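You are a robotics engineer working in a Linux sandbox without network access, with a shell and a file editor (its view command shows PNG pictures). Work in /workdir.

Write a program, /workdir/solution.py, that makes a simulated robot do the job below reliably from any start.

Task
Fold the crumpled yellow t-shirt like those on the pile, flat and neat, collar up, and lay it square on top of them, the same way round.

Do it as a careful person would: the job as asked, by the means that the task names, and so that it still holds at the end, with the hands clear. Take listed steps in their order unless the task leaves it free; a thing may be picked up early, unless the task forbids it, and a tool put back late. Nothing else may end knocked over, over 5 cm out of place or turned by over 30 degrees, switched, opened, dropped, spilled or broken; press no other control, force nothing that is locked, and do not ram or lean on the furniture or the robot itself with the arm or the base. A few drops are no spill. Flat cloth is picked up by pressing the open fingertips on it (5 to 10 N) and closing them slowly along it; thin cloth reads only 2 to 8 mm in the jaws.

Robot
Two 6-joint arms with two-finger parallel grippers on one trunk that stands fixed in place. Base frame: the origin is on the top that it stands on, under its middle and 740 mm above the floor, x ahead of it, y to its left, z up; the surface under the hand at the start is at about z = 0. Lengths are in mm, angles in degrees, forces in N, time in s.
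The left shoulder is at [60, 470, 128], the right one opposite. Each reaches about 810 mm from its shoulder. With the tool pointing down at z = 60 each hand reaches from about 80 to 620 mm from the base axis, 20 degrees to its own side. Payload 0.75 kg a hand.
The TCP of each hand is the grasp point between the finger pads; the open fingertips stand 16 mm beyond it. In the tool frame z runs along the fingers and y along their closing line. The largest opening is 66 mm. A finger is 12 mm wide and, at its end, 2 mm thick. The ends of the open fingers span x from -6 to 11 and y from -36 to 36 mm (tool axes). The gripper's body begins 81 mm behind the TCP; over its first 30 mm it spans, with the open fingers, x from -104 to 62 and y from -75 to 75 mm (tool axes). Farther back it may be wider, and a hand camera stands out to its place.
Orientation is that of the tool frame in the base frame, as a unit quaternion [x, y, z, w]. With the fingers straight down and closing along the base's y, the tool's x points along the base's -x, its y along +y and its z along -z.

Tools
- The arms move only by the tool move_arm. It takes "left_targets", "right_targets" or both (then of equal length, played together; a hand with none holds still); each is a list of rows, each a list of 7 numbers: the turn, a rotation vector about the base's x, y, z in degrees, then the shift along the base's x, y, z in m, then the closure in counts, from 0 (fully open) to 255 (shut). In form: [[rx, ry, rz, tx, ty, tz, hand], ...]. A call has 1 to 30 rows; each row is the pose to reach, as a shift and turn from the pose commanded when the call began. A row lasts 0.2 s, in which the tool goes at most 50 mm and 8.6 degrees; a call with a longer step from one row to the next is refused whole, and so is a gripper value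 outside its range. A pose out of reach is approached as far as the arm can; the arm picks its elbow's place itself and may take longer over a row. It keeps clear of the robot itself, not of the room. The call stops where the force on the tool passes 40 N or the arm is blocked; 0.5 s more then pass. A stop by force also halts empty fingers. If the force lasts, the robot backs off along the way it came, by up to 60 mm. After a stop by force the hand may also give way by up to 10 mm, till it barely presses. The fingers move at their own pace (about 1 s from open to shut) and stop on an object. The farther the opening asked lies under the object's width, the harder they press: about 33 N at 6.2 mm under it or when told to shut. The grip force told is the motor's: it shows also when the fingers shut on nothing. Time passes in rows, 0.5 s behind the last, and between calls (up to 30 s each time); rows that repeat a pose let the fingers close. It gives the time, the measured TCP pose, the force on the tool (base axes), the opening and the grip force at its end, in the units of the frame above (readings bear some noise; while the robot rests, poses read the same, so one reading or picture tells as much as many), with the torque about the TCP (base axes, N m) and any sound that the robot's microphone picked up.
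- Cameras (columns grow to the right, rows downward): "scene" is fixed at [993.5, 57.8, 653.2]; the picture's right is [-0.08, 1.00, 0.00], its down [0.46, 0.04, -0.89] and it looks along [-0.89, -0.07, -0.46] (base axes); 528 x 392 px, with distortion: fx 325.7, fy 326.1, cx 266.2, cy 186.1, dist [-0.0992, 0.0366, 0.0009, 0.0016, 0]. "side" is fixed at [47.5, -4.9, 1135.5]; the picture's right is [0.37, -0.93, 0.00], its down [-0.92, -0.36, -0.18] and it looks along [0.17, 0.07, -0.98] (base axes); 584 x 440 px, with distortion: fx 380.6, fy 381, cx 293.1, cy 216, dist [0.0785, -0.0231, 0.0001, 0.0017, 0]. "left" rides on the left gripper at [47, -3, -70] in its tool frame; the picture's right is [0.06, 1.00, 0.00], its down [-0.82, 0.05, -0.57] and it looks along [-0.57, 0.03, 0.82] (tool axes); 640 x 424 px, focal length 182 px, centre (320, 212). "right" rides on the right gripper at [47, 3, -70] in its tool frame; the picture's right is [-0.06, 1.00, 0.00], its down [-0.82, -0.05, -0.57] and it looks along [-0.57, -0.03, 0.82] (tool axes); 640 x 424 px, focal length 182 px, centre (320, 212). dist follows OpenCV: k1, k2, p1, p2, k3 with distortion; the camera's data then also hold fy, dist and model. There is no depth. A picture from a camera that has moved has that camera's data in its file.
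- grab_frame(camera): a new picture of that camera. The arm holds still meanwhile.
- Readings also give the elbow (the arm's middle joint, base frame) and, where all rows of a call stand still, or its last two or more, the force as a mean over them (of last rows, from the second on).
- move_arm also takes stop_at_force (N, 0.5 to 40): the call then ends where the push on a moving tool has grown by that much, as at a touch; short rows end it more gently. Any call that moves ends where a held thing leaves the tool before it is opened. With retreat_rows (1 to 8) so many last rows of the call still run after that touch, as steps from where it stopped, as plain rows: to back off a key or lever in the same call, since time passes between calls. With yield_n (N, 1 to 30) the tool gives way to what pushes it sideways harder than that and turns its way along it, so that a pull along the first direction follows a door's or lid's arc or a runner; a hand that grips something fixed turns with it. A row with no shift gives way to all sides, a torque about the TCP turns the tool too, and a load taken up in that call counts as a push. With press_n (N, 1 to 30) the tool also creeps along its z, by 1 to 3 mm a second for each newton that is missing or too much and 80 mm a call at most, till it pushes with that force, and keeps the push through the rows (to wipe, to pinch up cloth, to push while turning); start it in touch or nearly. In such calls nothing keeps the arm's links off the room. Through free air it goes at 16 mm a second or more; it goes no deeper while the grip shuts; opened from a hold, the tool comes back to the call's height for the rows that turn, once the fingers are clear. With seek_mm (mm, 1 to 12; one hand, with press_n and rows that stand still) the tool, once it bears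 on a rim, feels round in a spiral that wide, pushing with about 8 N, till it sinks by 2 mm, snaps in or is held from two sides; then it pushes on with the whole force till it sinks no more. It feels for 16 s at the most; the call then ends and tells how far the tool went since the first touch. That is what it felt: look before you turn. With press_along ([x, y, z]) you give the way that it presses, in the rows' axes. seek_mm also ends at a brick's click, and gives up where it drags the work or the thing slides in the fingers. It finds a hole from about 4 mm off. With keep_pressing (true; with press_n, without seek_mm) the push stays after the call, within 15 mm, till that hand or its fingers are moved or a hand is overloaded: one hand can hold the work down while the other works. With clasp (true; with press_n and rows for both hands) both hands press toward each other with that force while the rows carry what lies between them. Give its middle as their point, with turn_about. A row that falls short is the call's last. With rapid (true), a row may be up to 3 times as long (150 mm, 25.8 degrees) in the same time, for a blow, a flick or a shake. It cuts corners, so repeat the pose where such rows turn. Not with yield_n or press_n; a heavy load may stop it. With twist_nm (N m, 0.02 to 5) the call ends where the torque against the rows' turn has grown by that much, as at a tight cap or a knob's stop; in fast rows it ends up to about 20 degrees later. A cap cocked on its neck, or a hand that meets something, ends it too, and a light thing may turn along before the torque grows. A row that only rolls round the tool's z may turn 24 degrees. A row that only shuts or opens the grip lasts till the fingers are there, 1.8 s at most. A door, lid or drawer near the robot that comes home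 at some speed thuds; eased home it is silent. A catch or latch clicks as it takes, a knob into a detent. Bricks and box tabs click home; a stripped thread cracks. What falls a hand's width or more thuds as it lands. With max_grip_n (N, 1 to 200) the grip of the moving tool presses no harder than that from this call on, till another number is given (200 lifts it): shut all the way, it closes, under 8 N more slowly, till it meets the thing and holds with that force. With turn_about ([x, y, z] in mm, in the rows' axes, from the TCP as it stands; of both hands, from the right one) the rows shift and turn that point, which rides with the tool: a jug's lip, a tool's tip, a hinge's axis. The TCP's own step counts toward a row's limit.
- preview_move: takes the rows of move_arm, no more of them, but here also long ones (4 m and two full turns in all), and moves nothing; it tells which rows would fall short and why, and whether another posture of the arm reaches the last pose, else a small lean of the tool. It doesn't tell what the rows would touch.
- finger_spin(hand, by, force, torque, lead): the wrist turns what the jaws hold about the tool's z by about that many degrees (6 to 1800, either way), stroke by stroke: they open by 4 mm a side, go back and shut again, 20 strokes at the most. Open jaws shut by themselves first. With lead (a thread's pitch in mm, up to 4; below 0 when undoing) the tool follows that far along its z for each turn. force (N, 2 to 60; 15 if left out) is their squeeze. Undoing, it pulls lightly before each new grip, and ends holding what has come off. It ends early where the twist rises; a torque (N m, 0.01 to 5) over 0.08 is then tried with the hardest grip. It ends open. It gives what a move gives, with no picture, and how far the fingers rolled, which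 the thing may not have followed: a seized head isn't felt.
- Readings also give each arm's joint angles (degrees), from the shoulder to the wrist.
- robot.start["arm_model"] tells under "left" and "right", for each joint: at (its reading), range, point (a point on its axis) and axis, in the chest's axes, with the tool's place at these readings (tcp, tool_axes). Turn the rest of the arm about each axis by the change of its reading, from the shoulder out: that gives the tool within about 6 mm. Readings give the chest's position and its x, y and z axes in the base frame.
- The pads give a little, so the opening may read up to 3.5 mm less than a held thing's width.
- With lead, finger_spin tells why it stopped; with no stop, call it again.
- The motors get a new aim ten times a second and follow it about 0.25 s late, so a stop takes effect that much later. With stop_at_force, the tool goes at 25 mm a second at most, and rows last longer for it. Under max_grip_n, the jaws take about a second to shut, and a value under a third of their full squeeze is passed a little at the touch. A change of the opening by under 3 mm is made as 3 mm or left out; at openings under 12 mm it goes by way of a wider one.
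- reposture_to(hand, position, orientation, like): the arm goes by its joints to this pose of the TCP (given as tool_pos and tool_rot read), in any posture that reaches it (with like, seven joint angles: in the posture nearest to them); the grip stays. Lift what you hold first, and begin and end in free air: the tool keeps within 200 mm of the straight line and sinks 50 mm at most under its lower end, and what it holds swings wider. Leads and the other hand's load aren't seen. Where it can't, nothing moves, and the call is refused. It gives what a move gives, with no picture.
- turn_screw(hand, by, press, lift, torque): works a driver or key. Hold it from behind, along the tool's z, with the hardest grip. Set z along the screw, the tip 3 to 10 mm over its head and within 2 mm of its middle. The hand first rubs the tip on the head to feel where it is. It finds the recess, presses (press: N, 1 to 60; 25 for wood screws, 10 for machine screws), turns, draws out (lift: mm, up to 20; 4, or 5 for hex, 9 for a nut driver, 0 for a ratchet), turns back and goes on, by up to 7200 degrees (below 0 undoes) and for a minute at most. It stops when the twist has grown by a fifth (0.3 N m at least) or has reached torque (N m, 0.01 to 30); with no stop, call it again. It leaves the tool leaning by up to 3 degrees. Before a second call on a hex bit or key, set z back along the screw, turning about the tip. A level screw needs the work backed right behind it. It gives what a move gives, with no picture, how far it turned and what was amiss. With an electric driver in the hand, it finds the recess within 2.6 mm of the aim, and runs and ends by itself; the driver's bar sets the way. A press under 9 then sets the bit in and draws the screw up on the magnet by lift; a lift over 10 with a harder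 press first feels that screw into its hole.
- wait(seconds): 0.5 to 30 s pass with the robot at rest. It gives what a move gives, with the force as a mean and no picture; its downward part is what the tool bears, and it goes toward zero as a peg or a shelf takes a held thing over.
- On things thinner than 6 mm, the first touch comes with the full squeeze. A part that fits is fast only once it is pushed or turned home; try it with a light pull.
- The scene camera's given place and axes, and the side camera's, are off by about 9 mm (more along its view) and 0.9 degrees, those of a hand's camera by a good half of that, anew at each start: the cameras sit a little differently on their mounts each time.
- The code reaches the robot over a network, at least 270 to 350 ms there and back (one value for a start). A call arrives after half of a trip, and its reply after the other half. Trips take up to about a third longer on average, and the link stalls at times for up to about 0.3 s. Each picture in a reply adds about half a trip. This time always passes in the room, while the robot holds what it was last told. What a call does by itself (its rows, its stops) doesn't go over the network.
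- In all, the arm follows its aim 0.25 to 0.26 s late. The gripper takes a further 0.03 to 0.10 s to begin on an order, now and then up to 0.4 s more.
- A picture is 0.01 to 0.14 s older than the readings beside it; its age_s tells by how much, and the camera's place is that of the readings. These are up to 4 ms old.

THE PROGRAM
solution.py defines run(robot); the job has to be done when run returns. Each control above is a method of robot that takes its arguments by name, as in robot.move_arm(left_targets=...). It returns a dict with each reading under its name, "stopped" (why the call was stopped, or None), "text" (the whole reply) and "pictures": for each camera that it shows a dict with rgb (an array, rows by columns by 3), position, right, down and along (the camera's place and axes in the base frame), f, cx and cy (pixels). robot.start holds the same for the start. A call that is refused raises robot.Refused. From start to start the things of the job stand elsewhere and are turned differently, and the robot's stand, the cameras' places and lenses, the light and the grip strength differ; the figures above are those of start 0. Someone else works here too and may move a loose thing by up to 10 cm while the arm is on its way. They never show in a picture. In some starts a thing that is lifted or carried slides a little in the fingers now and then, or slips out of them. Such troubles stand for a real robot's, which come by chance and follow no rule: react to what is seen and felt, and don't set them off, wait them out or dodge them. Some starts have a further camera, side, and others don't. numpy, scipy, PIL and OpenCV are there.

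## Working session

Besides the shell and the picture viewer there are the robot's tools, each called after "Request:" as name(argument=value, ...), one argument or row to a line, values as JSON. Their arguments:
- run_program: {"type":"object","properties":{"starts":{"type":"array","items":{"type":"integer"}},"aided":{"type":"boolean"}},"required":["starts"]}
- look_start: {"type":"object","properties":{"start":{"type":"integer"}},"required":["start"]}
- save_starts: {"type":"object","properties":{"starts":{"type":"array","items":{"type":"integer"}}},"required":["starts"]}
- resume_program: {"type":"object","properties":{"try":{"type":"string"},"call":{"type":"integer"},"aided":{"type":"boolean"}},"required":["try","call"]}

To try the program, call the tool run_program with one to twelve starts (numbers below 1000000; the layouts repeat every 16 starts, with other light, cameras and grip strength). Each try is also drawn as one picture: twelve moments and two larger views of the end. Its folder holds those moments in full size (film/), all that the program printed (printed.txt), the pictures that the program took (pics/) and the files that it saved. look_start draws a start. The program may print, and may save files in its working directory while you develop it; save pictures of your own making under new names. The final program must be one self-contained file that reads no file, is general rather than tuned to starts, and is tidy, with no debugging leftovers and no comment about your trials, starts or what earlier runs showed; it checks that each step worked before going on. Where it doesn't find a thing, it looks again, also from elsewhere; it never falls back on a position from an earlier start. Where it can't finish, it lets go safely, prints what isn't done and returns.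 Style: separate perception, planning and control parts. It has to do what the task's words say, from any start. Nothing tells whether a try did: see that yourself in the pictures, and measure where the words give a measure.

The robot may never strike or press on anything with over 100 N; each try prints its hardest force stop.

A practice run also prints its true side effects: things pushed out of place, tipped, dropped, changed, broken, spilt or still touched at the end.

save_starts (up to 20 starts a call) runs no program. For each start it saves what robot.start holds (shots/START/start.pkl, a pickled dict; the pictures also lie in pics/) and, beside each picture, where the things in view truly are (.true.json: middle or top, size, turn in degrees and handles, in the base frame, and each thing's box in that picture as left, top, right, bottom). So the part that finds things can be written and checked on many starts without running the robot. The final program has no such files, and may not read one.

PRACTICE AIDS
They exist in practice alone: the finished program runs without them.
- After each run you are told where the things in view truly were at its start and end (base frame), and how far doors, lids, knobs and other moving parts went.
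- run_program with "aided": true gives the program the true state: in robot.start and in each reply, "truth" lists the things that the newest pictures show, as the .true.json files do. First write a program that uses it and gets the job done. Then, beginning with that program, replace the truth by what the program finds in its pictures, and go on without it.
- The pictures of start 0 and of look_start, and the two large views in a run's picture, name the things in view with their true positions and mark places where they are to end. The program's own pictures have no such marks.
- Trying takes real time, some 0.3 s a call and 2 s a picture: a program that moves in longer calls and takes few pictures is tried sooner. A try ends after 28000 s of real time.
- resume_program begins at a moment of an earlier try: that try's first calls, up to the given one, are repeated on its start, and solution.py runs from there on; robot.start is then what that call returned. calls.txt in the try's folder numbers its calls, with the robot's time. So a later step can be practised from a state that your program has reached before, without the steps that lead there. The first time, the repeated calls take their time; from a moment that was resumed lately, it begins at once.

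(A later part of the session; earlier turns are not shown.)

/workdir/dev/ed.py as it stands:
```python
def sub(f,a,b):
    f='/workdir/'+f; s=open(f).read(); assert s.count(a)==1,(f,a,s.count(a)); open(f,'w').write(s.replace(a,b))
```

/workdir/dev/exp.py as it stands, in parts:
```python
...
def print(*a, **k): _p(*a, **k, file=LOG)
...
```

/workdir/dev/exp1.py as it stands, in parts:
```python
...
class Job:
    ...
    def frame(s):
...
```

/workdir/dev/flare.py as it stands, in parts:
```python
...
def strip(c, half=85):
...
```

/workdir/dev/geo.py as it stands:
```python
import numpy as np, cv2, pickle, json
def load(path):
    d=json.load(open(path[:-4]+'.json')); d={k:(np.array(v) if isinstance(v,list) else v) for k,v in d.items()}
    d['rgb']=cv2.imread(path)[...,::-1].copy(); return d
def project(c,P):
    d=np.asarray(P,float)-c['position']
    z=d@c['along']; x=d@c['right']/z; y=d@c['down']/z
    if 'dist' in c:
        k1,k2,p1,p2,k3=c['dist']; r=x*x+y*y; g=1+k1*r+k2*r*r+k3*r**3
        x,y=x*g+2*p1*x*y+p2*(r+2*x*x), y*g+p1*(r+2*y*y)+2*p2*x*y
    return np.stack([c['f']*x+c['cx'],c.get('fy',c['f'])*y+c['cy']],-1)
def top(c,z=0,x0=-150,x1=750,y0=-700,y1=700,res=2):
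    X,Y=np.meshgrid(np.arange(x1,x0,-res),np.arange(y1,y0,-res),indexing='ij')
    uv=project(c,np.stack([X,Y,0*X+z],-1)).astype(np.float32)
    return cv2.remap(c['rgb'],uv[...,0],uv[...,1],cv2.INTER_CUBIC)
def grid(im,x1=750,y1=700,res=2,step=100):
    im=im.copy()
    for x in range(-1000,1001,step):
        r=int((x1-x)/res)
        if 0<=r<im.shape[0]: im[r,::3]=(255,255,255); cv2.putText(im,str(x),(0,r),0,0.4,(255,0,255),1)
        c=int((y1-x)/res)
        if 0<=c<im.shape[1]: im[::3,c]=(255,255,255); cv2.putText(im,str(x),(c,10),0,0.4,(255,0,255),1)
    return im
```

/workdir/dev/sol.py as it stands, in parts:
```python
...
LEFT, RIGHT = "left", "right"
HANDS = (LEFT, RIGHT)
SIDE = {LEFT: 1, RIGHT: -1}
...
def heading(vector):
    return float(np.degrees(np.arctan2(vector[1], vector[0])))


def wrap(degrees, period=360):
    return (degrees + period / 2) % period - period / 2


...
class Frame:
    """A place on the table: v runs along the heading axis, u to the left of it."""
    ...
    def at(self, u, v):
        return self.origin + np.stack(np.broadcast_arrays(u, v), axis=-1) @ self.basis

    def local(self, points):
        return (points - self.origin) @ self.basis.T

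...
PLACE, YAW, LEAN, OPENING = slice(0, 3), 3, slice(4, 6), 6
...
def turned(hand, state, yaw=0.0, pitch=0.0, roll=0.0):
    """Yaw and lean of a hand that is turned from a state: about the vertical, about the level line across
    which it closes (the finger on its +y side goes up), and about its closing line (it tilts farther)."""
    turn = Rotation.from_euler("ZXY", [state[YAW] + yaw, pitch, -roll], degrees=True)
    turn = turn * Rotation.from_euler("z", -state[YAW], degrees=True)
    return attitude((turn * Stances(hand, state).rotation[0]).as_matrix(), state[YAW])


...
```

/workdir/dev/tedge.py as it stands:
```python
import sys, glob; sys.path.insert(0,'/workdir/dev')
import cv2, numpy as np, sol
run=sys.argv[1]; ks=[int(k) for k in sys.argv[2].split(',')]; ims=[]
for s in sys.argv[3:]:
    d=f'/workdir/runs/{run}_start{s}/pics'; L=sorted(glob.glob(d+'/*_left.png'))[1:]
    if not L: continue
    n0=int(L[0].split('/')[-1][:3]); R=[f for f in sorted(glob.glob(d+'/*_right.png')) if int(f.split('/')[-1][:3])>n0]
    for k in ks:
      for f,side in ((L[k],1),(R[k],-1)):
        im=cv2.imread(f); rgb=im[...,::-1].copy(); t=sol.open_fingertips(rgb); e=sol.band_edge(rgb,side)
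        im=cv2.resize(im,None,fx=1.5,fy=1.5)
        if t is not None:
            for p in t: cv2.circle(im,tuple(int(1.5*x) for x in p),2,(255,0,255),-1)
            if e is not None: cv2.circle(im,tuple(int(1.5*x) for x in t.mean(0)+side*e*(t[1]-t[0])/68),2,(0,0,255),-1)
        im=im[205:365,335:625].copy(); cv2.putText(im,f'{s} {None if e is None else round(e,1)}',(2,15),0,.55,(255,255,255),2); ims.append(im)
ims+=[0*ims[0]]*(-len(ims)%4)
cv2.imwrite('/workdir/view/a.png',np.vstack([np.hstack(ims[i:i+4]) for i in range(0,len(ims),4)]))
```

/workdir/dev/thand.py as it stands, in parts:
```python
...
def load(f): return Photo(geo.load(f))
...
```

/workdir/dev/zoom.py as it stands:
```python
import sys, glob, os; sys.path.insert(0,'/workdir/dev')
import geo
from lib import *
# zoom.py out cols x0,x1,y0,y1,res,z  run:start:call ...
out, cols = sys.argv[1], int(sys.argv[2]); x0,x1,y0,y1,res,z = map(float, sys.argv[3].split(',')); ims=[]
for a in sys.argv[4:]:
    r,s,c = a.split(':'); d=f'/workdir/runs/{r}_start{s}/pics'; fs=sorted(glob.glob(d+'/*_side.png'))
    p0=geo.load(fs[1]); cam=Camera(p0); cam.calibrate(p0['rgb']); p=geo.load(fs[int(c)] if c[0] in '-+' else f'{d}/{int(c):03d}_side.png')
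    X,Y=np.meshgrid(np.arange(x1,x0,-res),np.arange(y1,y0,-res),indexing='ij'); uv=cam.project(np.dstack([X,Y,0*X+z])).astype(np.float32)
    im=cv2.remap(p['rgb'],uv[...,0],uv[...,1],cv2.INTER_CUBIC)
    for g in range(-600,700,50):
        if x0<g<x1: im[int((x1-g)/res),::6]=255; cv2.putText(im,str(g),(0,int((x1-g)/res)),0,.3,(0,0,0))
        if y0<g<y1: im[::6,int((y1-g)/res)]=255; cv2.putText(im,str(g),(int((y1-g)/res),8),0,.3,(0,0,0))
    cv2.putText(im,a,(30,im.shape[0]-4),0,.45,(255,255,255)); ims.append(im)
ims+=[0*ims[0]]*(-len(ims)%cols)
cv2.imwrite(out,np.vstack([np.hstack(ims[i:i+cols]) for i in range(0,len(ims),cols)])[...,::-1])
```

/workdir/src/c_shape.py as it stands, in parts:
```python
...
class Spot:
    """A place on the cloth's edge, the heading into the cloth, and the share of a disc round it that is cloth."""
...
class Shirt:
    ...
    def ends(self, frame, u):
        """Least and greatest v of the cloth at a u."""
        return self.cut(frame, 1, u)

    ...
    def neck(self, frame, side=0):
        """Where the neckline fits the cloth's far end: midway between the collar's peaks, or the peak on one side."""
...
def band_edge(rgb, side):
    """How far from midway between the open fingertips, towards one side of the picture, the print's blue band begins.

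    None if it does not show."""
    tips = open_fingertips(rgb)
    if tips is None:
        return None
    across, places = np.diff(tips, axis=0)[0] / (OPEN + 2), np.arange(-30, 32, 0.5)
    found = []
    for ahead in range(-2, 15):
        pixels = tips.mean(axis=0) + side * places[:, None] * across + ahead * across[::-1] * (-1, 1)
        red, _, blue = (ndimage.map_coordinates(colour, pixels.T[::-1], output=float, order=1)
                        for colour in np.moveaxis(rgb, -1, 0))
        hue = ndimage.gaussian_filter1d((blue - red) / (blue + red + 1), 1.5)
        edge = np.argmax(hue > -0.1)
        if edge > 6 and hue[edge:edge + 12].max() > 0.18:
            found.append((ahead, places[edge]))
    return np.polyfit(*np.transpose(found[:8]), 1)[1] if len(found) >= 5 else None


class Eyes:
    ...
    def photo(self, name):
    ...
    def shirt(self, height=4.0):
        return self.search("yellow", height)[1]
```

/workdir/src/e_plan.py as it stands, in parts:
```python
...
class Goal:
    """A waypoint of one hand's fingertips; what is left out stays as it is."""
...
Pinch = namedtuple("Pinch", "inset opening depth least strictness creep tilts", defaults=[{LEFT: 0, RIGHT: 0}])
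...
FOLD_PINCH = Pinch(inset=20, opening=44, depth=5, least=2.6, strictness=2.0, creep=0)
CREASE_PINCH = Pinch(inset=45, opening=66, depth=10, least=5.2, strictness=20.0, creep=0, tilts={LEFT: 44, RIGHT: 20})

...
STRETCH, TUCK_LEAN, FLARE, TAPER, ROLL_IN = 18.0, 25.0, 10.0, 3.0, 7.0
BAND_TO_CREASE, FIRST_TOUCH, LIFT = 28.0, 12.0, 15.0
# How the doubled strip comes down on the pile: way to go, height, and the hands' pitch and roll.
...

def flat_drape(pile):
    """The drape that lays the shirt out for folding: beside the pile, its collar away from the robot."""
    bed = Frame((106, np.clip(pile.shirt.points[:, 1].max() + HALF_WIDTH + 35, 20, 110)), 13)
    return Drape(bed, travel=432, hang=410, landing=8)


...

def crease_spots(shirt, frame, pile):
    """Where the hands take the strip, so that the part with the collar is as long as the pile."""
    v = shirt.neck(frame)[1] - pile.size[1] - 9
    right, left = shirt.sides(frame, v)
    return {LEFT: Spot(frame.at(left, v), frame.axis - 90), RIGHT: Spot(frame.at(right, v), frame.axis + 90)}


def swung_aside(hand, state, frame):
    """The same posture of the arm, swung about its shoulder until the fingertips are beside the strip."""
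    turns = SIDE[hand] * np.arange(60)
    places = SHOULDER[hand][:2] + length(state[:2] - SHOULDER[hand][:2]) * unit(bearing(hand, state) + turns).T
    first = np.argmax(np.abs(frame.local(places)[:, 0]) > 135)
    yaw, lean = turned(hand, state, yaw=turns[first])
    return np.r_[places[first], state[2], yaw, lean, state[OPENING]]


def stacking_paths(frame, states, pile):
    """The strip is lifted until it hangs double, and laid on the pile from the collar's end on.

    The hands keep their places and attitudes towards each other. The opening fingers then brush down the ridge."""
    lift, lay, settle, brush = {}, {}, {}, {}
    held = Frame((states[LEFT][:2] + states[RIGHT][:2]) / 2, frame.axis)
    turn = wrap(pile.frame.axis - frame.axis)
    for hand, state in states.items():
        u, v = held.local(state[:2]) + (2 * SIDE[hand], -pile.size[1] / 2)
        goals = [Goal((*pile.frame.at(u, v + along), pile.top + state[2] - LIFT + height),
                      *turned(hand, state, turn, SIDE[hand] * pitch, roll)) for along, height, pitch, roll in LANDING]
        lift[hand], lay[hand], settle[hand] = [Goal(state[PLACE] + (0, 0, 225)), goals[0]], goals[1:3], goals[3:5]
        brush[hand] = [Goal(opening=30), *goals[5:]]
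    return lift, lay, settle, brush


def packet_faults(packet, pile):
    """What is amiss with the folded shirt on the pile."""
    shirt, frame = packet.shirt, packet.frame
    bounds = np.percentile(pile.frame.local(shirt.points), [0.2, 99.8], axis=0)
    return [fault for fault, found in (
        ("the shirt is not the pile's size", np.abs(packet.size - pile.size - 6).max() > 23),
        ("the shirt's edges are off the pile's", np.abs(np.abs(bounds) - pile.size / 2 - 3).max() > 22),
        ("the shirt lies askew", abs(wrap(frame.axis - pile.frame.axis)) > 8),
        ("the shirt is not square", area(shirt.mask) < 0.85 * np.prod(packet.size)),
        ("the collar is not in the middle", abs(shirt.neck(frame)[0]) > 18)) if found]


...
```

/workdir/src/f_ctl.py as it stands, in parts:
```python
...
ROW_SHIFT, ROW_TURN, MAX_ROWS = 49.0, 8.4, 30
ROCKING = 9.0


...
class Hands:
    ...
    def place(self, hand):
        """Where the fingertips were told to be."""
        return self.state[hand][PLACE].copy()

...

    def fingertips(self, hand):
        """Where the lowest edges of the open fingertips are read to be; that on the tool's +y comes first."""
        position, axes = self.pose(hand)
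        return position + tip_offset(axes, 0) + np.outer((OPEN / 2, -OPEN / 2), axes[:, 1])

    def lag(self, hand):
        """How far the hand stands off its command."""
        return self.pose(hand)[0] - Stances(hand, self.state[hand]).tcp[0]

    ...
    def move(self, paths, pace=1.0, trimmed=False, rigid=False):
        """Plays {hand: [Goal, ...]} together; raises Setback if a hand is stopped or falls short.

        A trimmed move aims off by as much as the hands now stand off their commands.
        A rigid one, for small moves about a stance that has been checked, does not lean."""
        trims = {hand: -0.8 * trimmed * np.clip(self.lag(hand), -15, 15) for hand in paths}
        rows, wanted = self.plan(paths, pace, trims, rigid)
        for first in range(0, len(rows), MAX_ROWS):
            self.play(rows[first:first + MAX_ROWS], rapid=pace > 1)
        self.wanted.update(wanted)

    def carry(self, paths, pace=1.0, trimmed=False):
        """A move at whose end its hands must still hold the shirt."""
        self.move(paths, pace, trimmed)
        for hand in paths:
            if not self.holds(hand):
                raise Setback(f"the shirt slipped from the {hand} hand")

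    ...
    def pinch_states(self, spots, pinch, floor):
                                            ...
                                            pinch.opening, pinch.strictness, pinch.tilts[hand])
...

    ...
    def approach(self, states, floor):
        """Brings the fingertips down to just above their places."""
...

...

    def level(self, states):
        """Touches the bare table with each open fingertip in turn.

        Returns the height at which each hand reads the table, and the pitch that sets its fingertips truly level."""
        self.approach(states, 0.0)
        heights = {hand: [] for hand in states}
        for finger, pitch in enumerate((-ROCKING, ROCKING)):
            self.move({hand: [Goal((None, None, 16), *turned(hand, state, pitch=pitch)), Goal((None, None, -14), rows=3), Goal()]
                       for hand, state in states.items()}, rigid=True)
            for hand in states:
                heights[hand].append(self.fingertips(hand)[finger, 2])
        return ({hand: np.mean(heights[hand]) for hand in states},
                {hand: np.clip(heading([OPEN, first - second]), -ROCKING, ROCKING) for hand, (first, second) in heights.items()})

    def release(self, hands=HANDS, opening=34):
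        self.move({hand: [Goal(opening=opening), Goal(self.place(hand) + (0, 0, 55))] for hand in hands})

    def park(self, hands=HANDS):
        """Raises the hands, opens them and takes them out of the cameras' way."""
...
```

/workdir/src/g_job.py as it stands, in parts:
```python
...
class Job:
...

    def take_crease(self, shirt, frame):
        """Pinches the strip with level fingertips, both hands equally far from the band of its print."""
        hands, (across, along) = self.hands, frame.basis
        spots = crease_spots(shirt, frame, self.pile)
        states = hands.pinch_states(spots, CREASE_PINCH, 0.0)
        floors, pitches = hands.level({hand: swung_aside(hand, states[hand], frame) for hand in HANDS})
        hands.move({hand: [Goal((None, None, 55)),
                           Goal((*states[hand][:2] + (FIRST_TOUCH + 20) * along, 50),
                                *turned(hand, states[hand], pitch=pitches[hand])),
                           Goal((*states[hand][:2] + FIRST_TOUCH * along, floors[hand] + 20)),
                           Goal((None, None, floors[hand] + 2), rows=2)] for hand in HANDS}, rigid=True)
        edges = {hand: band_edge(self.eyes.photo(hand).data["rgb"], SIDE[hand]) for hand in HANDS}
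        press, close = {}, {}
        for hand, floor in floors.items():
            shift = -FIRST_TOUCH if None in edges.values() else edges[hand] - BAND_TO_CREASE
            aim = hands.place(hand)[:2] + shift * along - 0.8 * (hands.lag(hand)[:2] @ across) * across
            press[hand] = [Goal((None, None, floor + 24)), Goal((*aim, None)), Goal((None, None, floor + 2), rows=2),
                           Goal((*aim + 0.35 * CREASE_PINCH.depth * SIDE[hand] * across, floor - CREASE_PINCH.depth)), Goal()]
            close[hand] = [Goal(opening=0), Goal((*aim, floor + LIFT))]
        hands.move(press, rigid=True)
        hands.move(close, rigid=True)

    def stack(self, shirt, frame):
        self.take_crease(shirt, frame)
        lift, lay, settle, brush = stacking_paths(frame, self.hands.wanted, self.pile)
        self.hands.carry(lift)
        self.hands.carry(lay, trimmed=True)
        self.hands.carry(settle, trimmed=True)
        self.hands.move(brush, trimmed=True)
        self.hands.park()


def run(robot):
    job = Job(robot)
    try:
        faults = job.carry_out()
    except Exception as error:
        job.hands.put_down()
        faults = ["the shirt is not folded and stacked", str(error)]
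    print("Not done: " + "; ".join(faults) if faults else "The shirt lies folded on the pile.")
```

View /workdir/view/a.png

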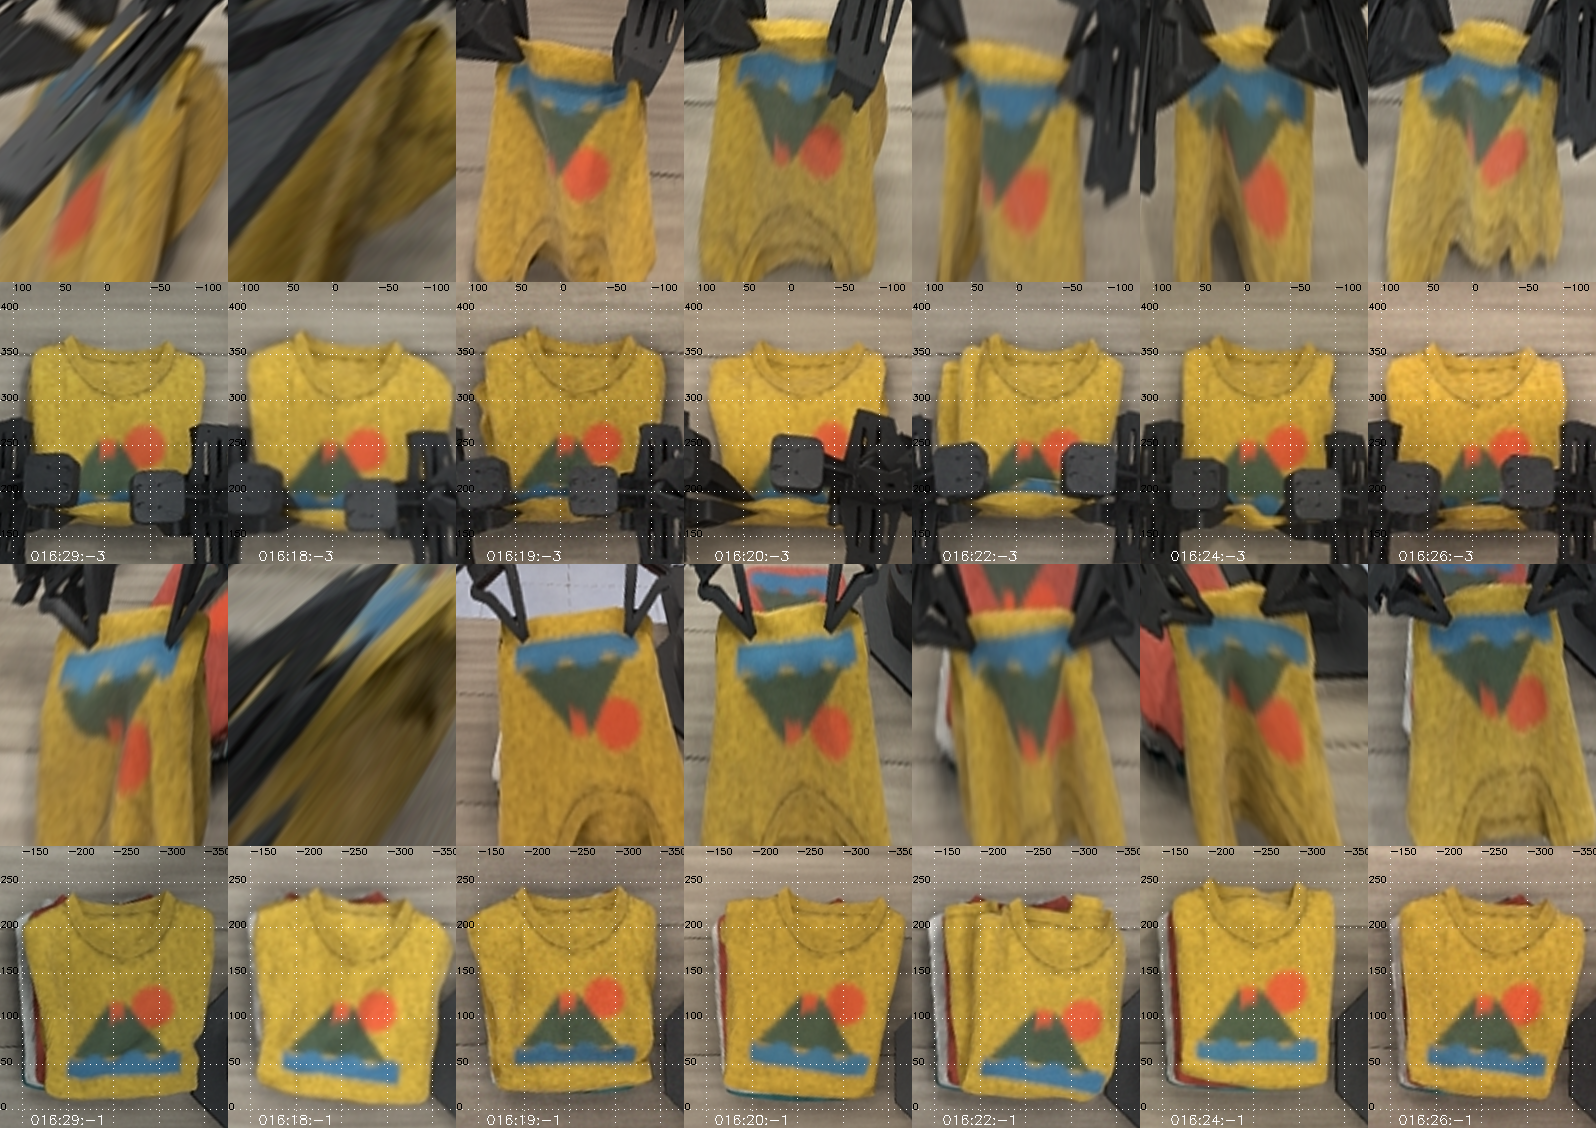

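```bash
cd /workdir; for s in 29 18 19 20 22 24 26; do echo == $s; grep -E '^(HUNG|TRIAL|LOW|LAID|PILE)' runs/016_start$s/log.txt | sed -E -e 's/pitch [^F]*F \[[^]]*\]//g' -e 's/  */ /g' -e 's/\. / /g' -e 's/\.\]/]/g'| cut -c1-250; done; python3 dev/tedge.py 016 0,1 20 24 29 18 19 22
```

```text
== 29
PILE red [ 134 -257] 1.3 [180 217] 55
PILE red [ 134 -261] 1.5 [180 217] 53
HUNG | [436 34 229 -89 -3 -44] lag [-2 0 -6] 6.7 | [443 -54 237 90 2 28] lag [ 1 -1 -5] 7.7
TRIAL | [169 33 21 -89 -3 -44] lag [0 1 3] 6.5 | [176 -53 30 90 2 28] lag [ 1 -1 4] 7.7
HUNG | [ 273 -214 238 -106 34 -50] lag [-4 -0 -9] 6.5 | [ 282 -301 247 104 42 33] lag [ 0 -0 -1] 7.7
LOW | [ 81 -219 111 -87 -2 -49] lag [ 2 0 -5] 6.2 | [ 87 -306 113 92 -4 23] lag [ 2 -1 6] 7.4
LAID | [ 42 -220 74 -87 -12 -44] lag [11 2 -0] 6.5 | [ 51 -306 74 92 11 23] lag [-0 -1 5] 7.4
PILE yellow [ 127 -265] 1.7 [208 223] 78
== 18
PILE red [ 133 -254] 1.1 [180 215] 59
PILE red [ 133 -254] 1.6 [180 216] 60
HUNG | [443 33 232 -90 0 -48] lag [ -1 1 -10] 6.4 | [437 -53 230 89 -2 28] lag [ 1 -1 -6] 6.0
TRIAL | [175 33 23 -90 -5 -48] lag [4 1 2] 6.4 | [170 -52 21 89 -2 28] lag [ 1 -2 5] 6.0
HUNG | [ 279 -207 249 -110 35 -51] lag [ -7 -3 -12] 6.0 | [ 275 -293 246 103 38 31] lag [2 0 3] 6.0
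LOW | [ 89 -210 124 -89 2 -48] lag [ -1 -1 -10] 6.0 | [ 79 -299 110 91 -3 23] lag [ 3 -2 5] 6.0
LAID | [ 50 -212 88 -89 -8 -48] lag [ 5 -1 -0] 6.0 | [ 44 -298 74 91 -8 23] lag [ 3 -1 7] 6.0
PILE yellow [ 123 -262] -1.6 [215 227] 84
== 19
PILE red [ 133 -252] 1.1 [178 214] 71
PILE red [ 133 -252] 1.4 [178 214] 70
HUNG | [436 42 228 -90 1 -40] lag [-3 0 -6] 5.9 | [446 -62 233 90 1 28] lag [-0 -0 -7] 6.7
TRIAL | [169 42 18 -90 1 -40] lag [ 1 -0 2] 5.9 | [180 -60 28 90 1 28] lag [-1 -2 2] 6.7
HUNG | [ 272 -197 254 -106 39 -43] lag [ -6 -0 -11] 5.5 | [ 284 -300 260 103 41 32] lag [-0 1 1] 6.7
LOW | [ 81 -202 129 -89 -3 -40] lag [ 1 -0 -4] 5.5 | [ 89 -306 125 92 -5 23] lag [ 4 -2 6] 6.7
LAID | [ 42 -203 90 -89 -13 -40] lag [ 4 3 -7] 5.5 | [ 52 -305 87 92 10 23] lag [-0 -1 5] 6.3
PILE yellow [ 132 -248] 5.8 [201 220] 94
== 20
PILE red [ 137 -252] 1.0 [180 215] 52
PILE red [ 137 -252] 0.8 [180 216] 51
HUNG | [440 30 229 -90 -1 -44] lag [-4 0 -8] 6.2 | [440 -50 228 91 2 32] lag [-0 -2 -7] 6.2
TRIAL | [174 29 22 -90 -1 -44] lag [-1 2 4] 6.2 | [173 -48 20 91 2 32] lag [-1 -3 4] 6.2
HUNG | [ 280 -210 236 -108 35 -47] lag [ -4 2 -10] 6.2 | [ 281 -290 235 105 41 36] lag [-0 3 -0] 6.1
LOW | [ 88 -215 110 -89 0 -49] lag [ -0 3 -11] 6.1 | [ 87 -295 101 91 -9 27] lag [ 2 -0 4] 5.9
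LAID | [ 51 -216 76 -89 -10 -44] lag [ 3 4 -5] 6.1 | [ 51 -293 64 91 11 27] lag [2 0 7] 6.0
PILE yellow [ 133 -262] -4.6 [199 224] 75
== 22
PILE red [ 134 -256] 1.4 [181 217] 56
PILE red [ 133 -260] 1.0 [180 217] 55
HUNG | [438 38 227 -90 -0 -51] lag [-2 1 -9] 6.4 | [441 -58 226 90 -0 43] lag [ 2 3 -13] 7.6
TRIAL | [172 36 15 -90 -0 -40] lag [-1 0 3] 6.4 | [174 -57 14 90 -0 32] lag [3 1 3] 7.6
HUNG | [ 274 -210 238 -99 15 -52] lag [ -4 3 -10] 6.2 | [ 279 -305 236 99 15 44] lag [2 2 0] 7.6
LOW | [ 82 -216 111 -89 1 -45] lag [ 1 3 -17] 6.2 | [ 83 -310 102 91 -6 22] lag [1 0 7] 7.4
LAID | [ 44 -217 82 -89 -9 -45] lag [ 4 1 -4] 6.2 | [ 49 -309 63 91 9 22] lag [ 1 3 10] 7.6
PILE yellow [ 128 -269] 1.9 [196 223] 75
== 24
PILE red [ 134 -253] 0.9 [178 216] 65
PILE red [ 134 -253] 1.1 [177 216] 65
HUNG | [440 18 227 -90 -0 -55] lag [-6 -1 -8] 6.3 | [440 -38 238 91 3 55] lag [ 1 1 -9] 6.2
TRIAL | [174 17 17 -90 -0 -44] lag [2 1 3] 6.3 | [173 -39 25 92 -2 44] lag [2 0 5] 6.2
HUNG | [ 277 -223 248 -99 14 -60] lag [-9 -1 -8] 6.3 | [ 278 -278 259 103 15 57] lag [ 0 2 -2] 6.2
LOW | [ 89 -226 120 -89 1 -49] lag [-4 -3 -6] 6.3 | [ 83 -283 127 93 -13 34] lag [0 1 6] 6.2
LAID | [ 51 -225 85 -89 -9 -49] lag [ 5 2 -6] 6.3 | [ 49 -283 86 93 12 29] lag [ 2 -1 6] 6.2
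PILE yellow [ 138 -255] 0.3 [172 226] 87
== 26
PILE red [ 134 -253] 1.3 [180 216] 62
PILE red [ 133 -255] 1.5 [180 215] 63
HUNG | [442 30 229 -90 0 -51] lag [-5 -1 -8] 7.2 | [439 -50 230 90 1 47] lag [ -0 3 -13] 7.0
TRIAL | [176 32 18 -90 0 -40] lag [ 0 -1 3] 7.2 | [172 -50 18 90 1 36] lag [ 1 -1 5] 7.0
HUNG | [ 278 -211 247 -98 16 -56] lag [-7 1 -9] 7.0 | [ 277 -292 249 100 14 48] lag [-1 2 1] 7.0
LOW | [ 89 -216 120 -89 1 -40] lag [-4 1 -6] 7.0 | [ 83 -298 114 92 -15 36] lag [ 1 -1 6] 7.0
LAID | [ 52 -218 84 -89 -9 -45] lag [ 3 3 -5] 7.0 | [ 48 -297 76 92 10 26] lag [0 2 6] 6.8
PILE yellow [ 128 -258] -4.1 [200 217] 92
```

View /workdir/view/a.png

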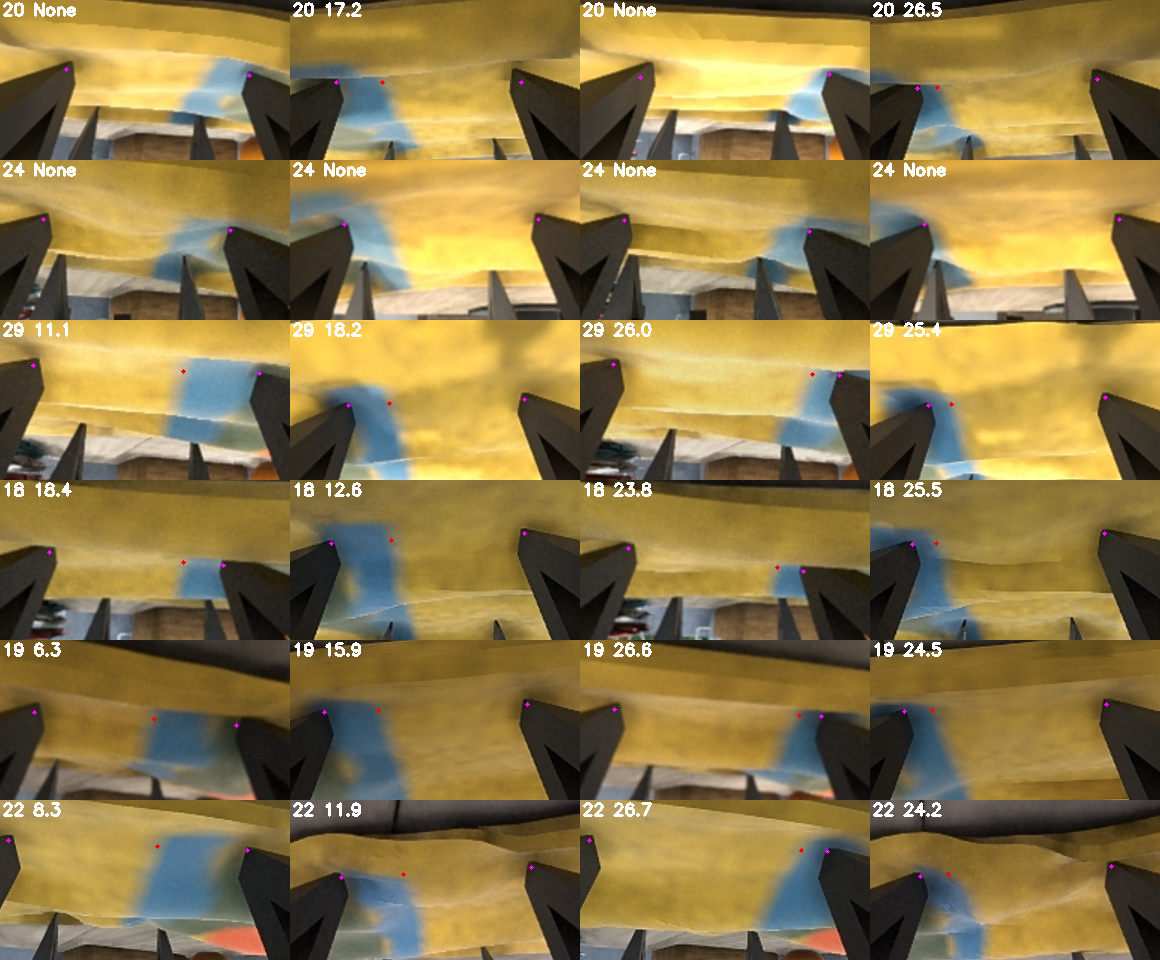

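```bash
cd /workdir; rm -f view/*.png; S="29 18 19 20 22 24 26"; python3 dev/zoom.py view/a.png 7 -20,290,-375,-125,1.1,75 $(for s in $S; do echo 016:$s:-2; done) $(for s in $S; do echo 016:$s:-1; done)  $(for s in $S; do echo 016:$s:-4; done); ls runs/016_start24/pics | grep png | tail -22 | tr '\n' ' '
```

```text
016_side.png 023_side.png 031_side.png 039_side.png 049_side.png 059_side.png 069_side.png 070_side.png 072_right.png 080_left.png 081_right.png 083_left.png 084_right.png 086_left.png 087_right.png 090_scene.png 093_side.png 097_scene.png 100_side.png 104_scene.png 105_side.png 107_right.png 
```

View /workdir/view/a.png

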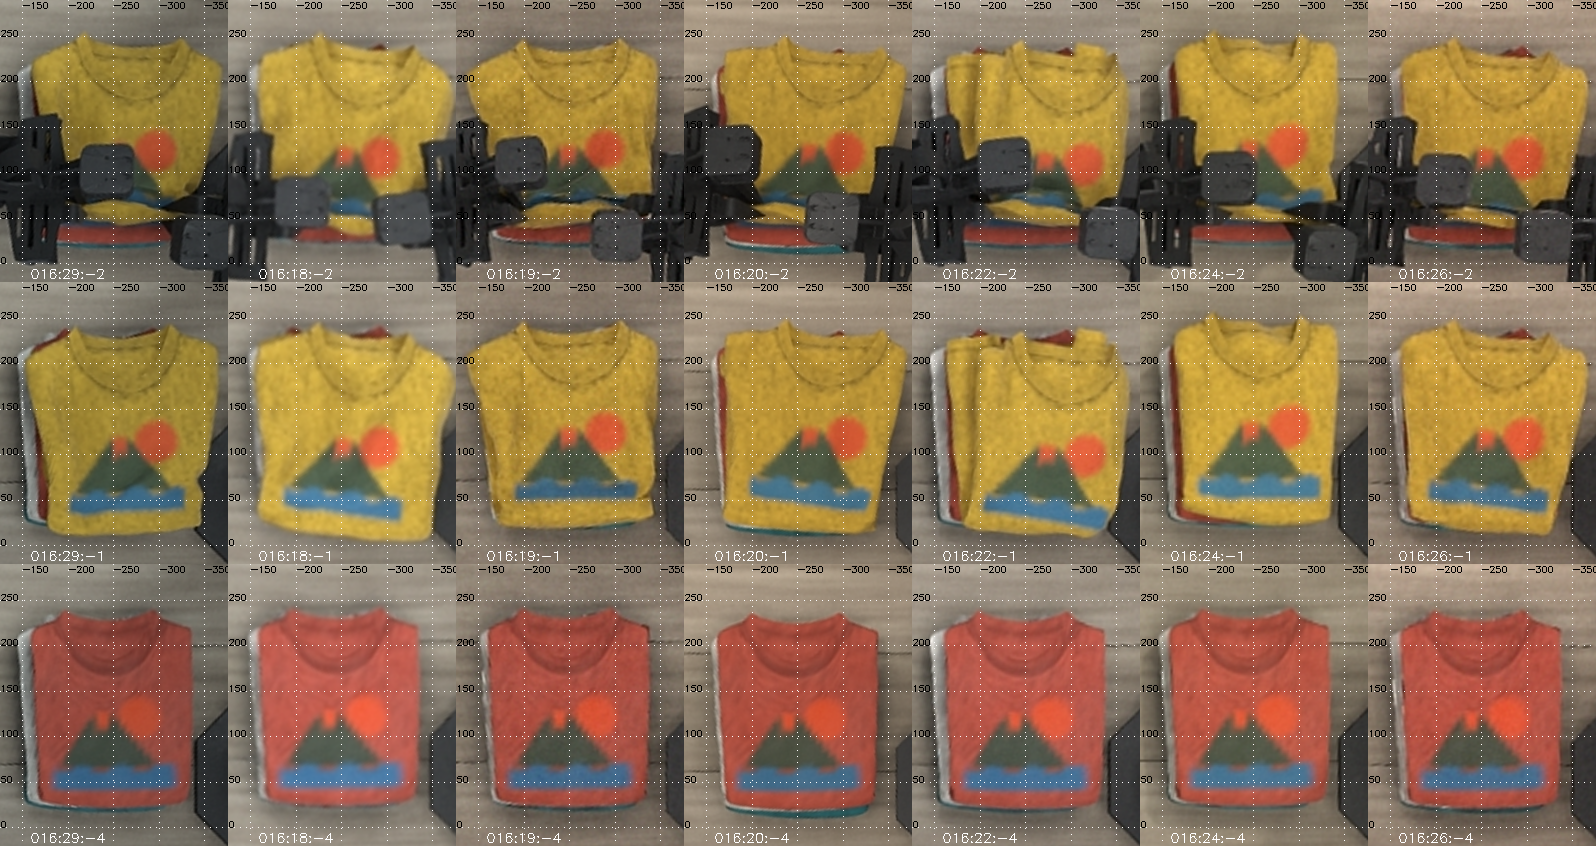

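```bash
cd /workdir; rm -f view/*.png; S="16 18 20 23 25 26 27"; python3 dev/zoom.py view/a.png 7 -20,290,-375,-125,1.1,85 $(for s in $S; do echo 014:$s:-2; done) $(for s in $S; do echo 014:$s:-1; done); grep -h "truly, at the end" -r runs/016_start24/ 2>/dev/null | head -2; python3 - <<'E'
import json
print(json.load(open('/workdir/shots/0/pics/000_side.true.json')))
E
```

```text
{'time_s': 0.0, 'things': [{'name': 'yellow t-shirt', 'centre': [162.0, 74.0, 22.0], 'corners': [[272.0, 89.0, 11.0], [124.0, 197.0, 5.0], [50.0, 72.0, 15.0], [152.0, -21.0, 17.0]], 'top_z': 65.0, 'own_corners': [[109.0, 58.0, 3.0], [167.0, 79.0, 2.0], [186.0, 8.0, 1.0], [135.0, 194.0, 2.0]], 'lies_open': 0.22, 'neck': [213.0, 102.0, 2.0], 'box': [244, 202, 316, 273]}, {'name': 'flat washing basket', 'centre': [485.0, -390.0, 38.0], 'size': [210.0, 280.0, 75.0], 'yaw': 0.0, 'tilt': 0, 'foot_top_z': [0.0, 75.0], 'box': [414, 141, 539, 243]}, {'name': 'folded red t-shirt', 'centre': [135.0, -251.0, 52.0], 'size': [189.0, 229.0, 21.0], 'yaw': -90.0, 'tilt': 0, 'foot_top_z': [42.0, 62.0], 'box': [349, 244, 431, 336]}, {'name': 'mug', 'centre': [565.0, 590.0, 48.0], 'size': [116.0, 78.0, 95.0], 'yaw': 110.0, 'tilt': 0, 'foot_top_z': [0.0, 95.0], 'handles': [[547.0, 640.0, 56.0]], 'box': [162, 36, 202, 76]}, {'name': 'folded white t-shirt', 'centre': [143.0, -245.0, 31.0], 'size': [189.0, 229.0, 21.0], 'yaw': -89.0, 'tilt': 0, 'foot_top_z': [18.0, 43.0], 'box': [347, 244, 414, 318]}, {'name': 'orange', 'centre': [575.0, -170.0, 35.0], 'size': [76.0, 76.0, 70.0], 'yaw': -90.0, 'tilt': 1, 'foot_top_z': [0.0, 70.0], 'box': [397, 128, 424, 153]}, {'name': 'folded teal t-shirt', 'centre': [135.0, -253.0, 10.0], 'size': [189.0, 229.0, 21.0], 'yaw': -91.0, 'tilt': 0, 'foot_top_z': [-2.0, 22.0], 'box': [346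, 303, 400, 336]}]}
```

View /workdir/view/a.png

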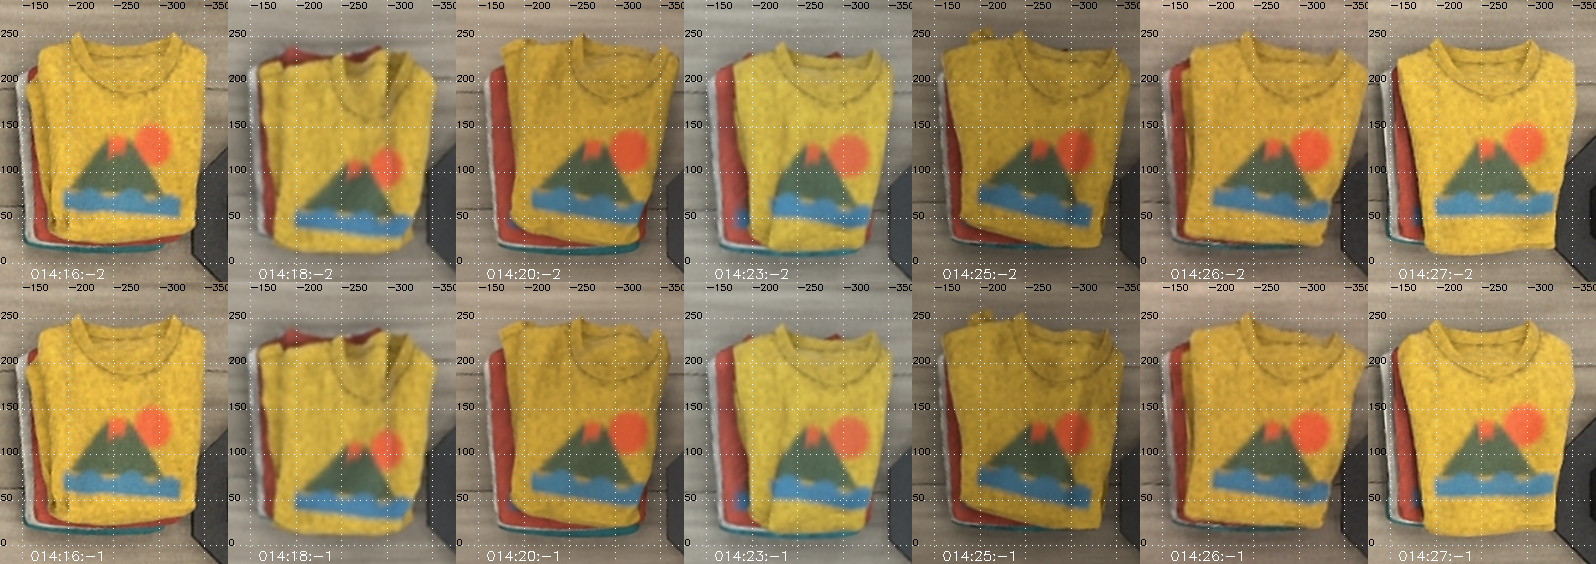

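```bash
cd /workdir; python3 - <<'E'
import sys,re; sys.path.insert(0,'dev')
from ed import sub
def cut(f,a,b,new=''):
    s=open(f).read(); i=s.index(a); j=s.index(b,i); open(f,'w').write(s[:i]+new+s[j:])
cut('src/f_ctl.py','    def level(self','    def release(')
sub('src/f_ctl.py','ROCKING = 9.0\n','')
cut('src/f_ctl.py','    def fingertips(self','    def lag(')
sub('src/f_ctl.py','trims = {hand: -0.8 * trimmed * np.clip(self.lag(hand), -15, 15) for hand in paths}','trims = {hand: trimmed * np.clip(-self.lag(hand), -15, 15) for hand in paths}')
sub('src/c_shape.py','''        edge = np.argmax(hue > -0.1)
        if edge > 6 and hue[edge:edge + 12].max() > 0.18:
''','''        yellow, bluest = np.median(hue[:30]), np.max(hue * (blue > 0.3 * red.max()) - (blue <= 0.3 * red.max()))
        edge = np.argmax(hue > (yellow + bluest) / 2)
        if edge > 6 and bluest > yellow + 0.25 and blue[edge:edge + 10].min() > 0.25 * red.max():
''')
cut('src/e_plan.py','def crease_spots(','def packet_faults(','''def crease_spots(shirt, frame, pile):
    """Where the hands take the strip: far enough in to hold its flaps, and a pile's length from the collar."""
    v = shirt.neck(frame)[1] - pile.size[1] - 9
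    sides = shirt.sides(frame, v)
    half = max(np.ptp(sides) / 2 - FLAP_HOLD, LEAST_SPAN / 2)
    return {hand: Spot(frame.at(sides.mean() + SIDE[hand] * half, v), frame.axis - 90 * SIDE[hand]) for hand in HANDS}


def carrying_paths(route, bed, top, grip, axis):
    """Paths of the strip's crease, taken in the grip's states from a strip along the axis, to the bed's origin.

    The hands keep their places and attitudes towards each other, but for pulling the crease taut."""
    held = Frame((grip[LEFT][:2] + grip[RIGHT][:2]) / 2, axis)
    paths = {}
    for hand, state in grip.items():
        u, v = held.local(state[:2]) + (TAUT * SIDE[hand], 0)
        paths[hand] = [Goal((*bed.at(u, v + to_go), top + state[2] - LIFT + height),
                            *turned(hand, state, wrap(bed.axis - axis), SIDE[hand] * pitch, roll))
                       for to_go, height, pitch, roll in route]
    return paths


def better_bed(bed, shirt, pile):
    """The bed turned and shifted so that the shirt's collar end will come down on the pile's; None if it has."""
    aside = np.mean([shirt.sides(pile.frame, v) for v in (45, 55, 65)])
    beyond = np.median([shirt.ends(pile.frame, aside + u)[1] for u in range(-40, 41, 10)]) - pile.size[1] / 2
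    if abs(aside) < 7 and abs(beyond) < 10:
        return None
    return Frame(bed.at(0, -np.clip(beyond, -15, 15)), bed.axis - np.clip(heading([pile.size[1] / 2 + 65, aside]), -9, 9))


''')
cut('src/e_plan.py','BAND_TO_CREASE, FIRST_TOUCH','\n\ndef flat_drape','''BAND_TO_CREASE, FIRST_TOUCH, FLAP_HOLD, LEAST_SPAN, LIFT, TAUT = 30.0, 13.0, 53.0, 56.0, 15.0, 3.0
# Routes of the crease over the pile: way to go, height, and the hands' pitch and roll. The doubled strip
# hangs before the pile, comes down on it from the collar's end on, and has its ridge brushed down.
HANGING = [(255, 228, 45, 8)]
LANDING = [[(252, 195, 38, 8)], [(212, 180, 28, 8)], [(135, 117, 12, 4)], [(57, 54, 0, 0)], [(42, 42, 0, 0), (23, 20, 0, 0)]]
PEELING = [(50, 64, 0, 0), (125, 145, 12, 4), (185, 228, 35, 8), *HANGING]
BRUSHING = [(10, 23, 0, 0), (-11, 26, 0, 0), (-11, 80, 0, 0)]
''')
sub('src/e_plan.py','CREASE_PINCH = Pinch(inset=45, opening=66, depth=10,','CREASE_PINCH = Pinch(inset=0, opening=66, depth=9,')
cut('src/g_job.py','    def take_crease(','\n\ndef run(','''    def take_crease(self, shirt, frame):
        """Pinches the strip. A first touch tells how high the table is and how far the print's band is from each hand."""
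        hands, (across, along) = self.hands, frame.basis
        states = hands.pinch_states(crease_spots(shirt, frame, self.pile), CREASE_PINCH, 0.0)
        hands.approach({hand: np.r_[state[:2] + (FIRST_TOUCH + 20) * along, state[2:]] for hand, state in states.items()}, 20.0)
        hands.move({hand: [Goal((*state[:2] + FIRST_TOUCH * along, 22), state[YAW], state[LEAN]),
                           Goal((None, None, -4), rows=3), Goal()] for hand, state in states.items()}, rigid=True)
        lags = {hand: hands.lag(hand) for hand in HANDS}
        edges = {hand: band_edge(self.eyes.photo(hand).data["rgb"], SIDE[hand]) for hand in HANDS}
        press, close = {}, {}
        for hand, lag in lags.items():
            floor = hands.place(hand)[2] + lag[2] - STRIP_THICKNESS
            shift = -FIRST_TOUCH if None in edges.values() else edges[hand] - BAND_TO_CREASE
            aim = hands.place(hand)[:2] + shift * along - 0.5 * (lag[:2] @ across) * across
            press[hand] = [Goal((None, None, floor + 24)), Goal((*aim, None)), Goal((None, None, floor + 2), rows=2),
                           Goal((*aim + TAUT * SIDE[hand] * across, floor - CREASE_PINCH.depth)), Goal()]
            close[hand] = [Goal(opening=0), Goal((None, None, floor + LIFT))]
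        hands.move(press, rigid=True)
        hands.move(close, rigid=True)

    def stack(self, shirt, frame):
        """Lays the strip doubled on the pile, and lays it again while it does not come down square."""
        hands, pile = self.hands, self.pile
        self.take_crease(shirt, frame)
        paths = partial(carrying_paths, top=pile.top, grip=dict(hands.wanted), axis=frame.axis)
        bed = Frame(pile.frame.at(0, -pile.size[1] / 2), pile.frame.axis)
        hands.carry({hand: [Goal(hands.place(hand) + (0, 0, 225)), *path] for hand, path in paths(HANGING, bed).items()})
        for tries_left in (2, 1, 0):
            for route in LANDING:
                hands.carry(paths(route, bed), trimmed=True)
            better = better_bed(bed, self.eyes.shirt(pile.top + 10), pile)
            if not better or not tries_left:
                break
            hands.carry(paths(PEELING, bed))
            bed = better
        hands.move({hand: [Goal(opening=30), *path] for hand, path in paths(BRUSHING, bed).items()}, trimmed=True)
        hands.park()
''')
sub('src/e_plan.py','BAND_TO_CREASE, FIRST_TOUCH,','STRIP_THICKNESS = 4.5\nBAND_TO_CREASE, FIRST_TOUCH,')
E
python3 dev/build.py;  python3 dev/tedge.py 016 0,1 20 24 29 18 19 22 26
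```

```text
(no output)
```

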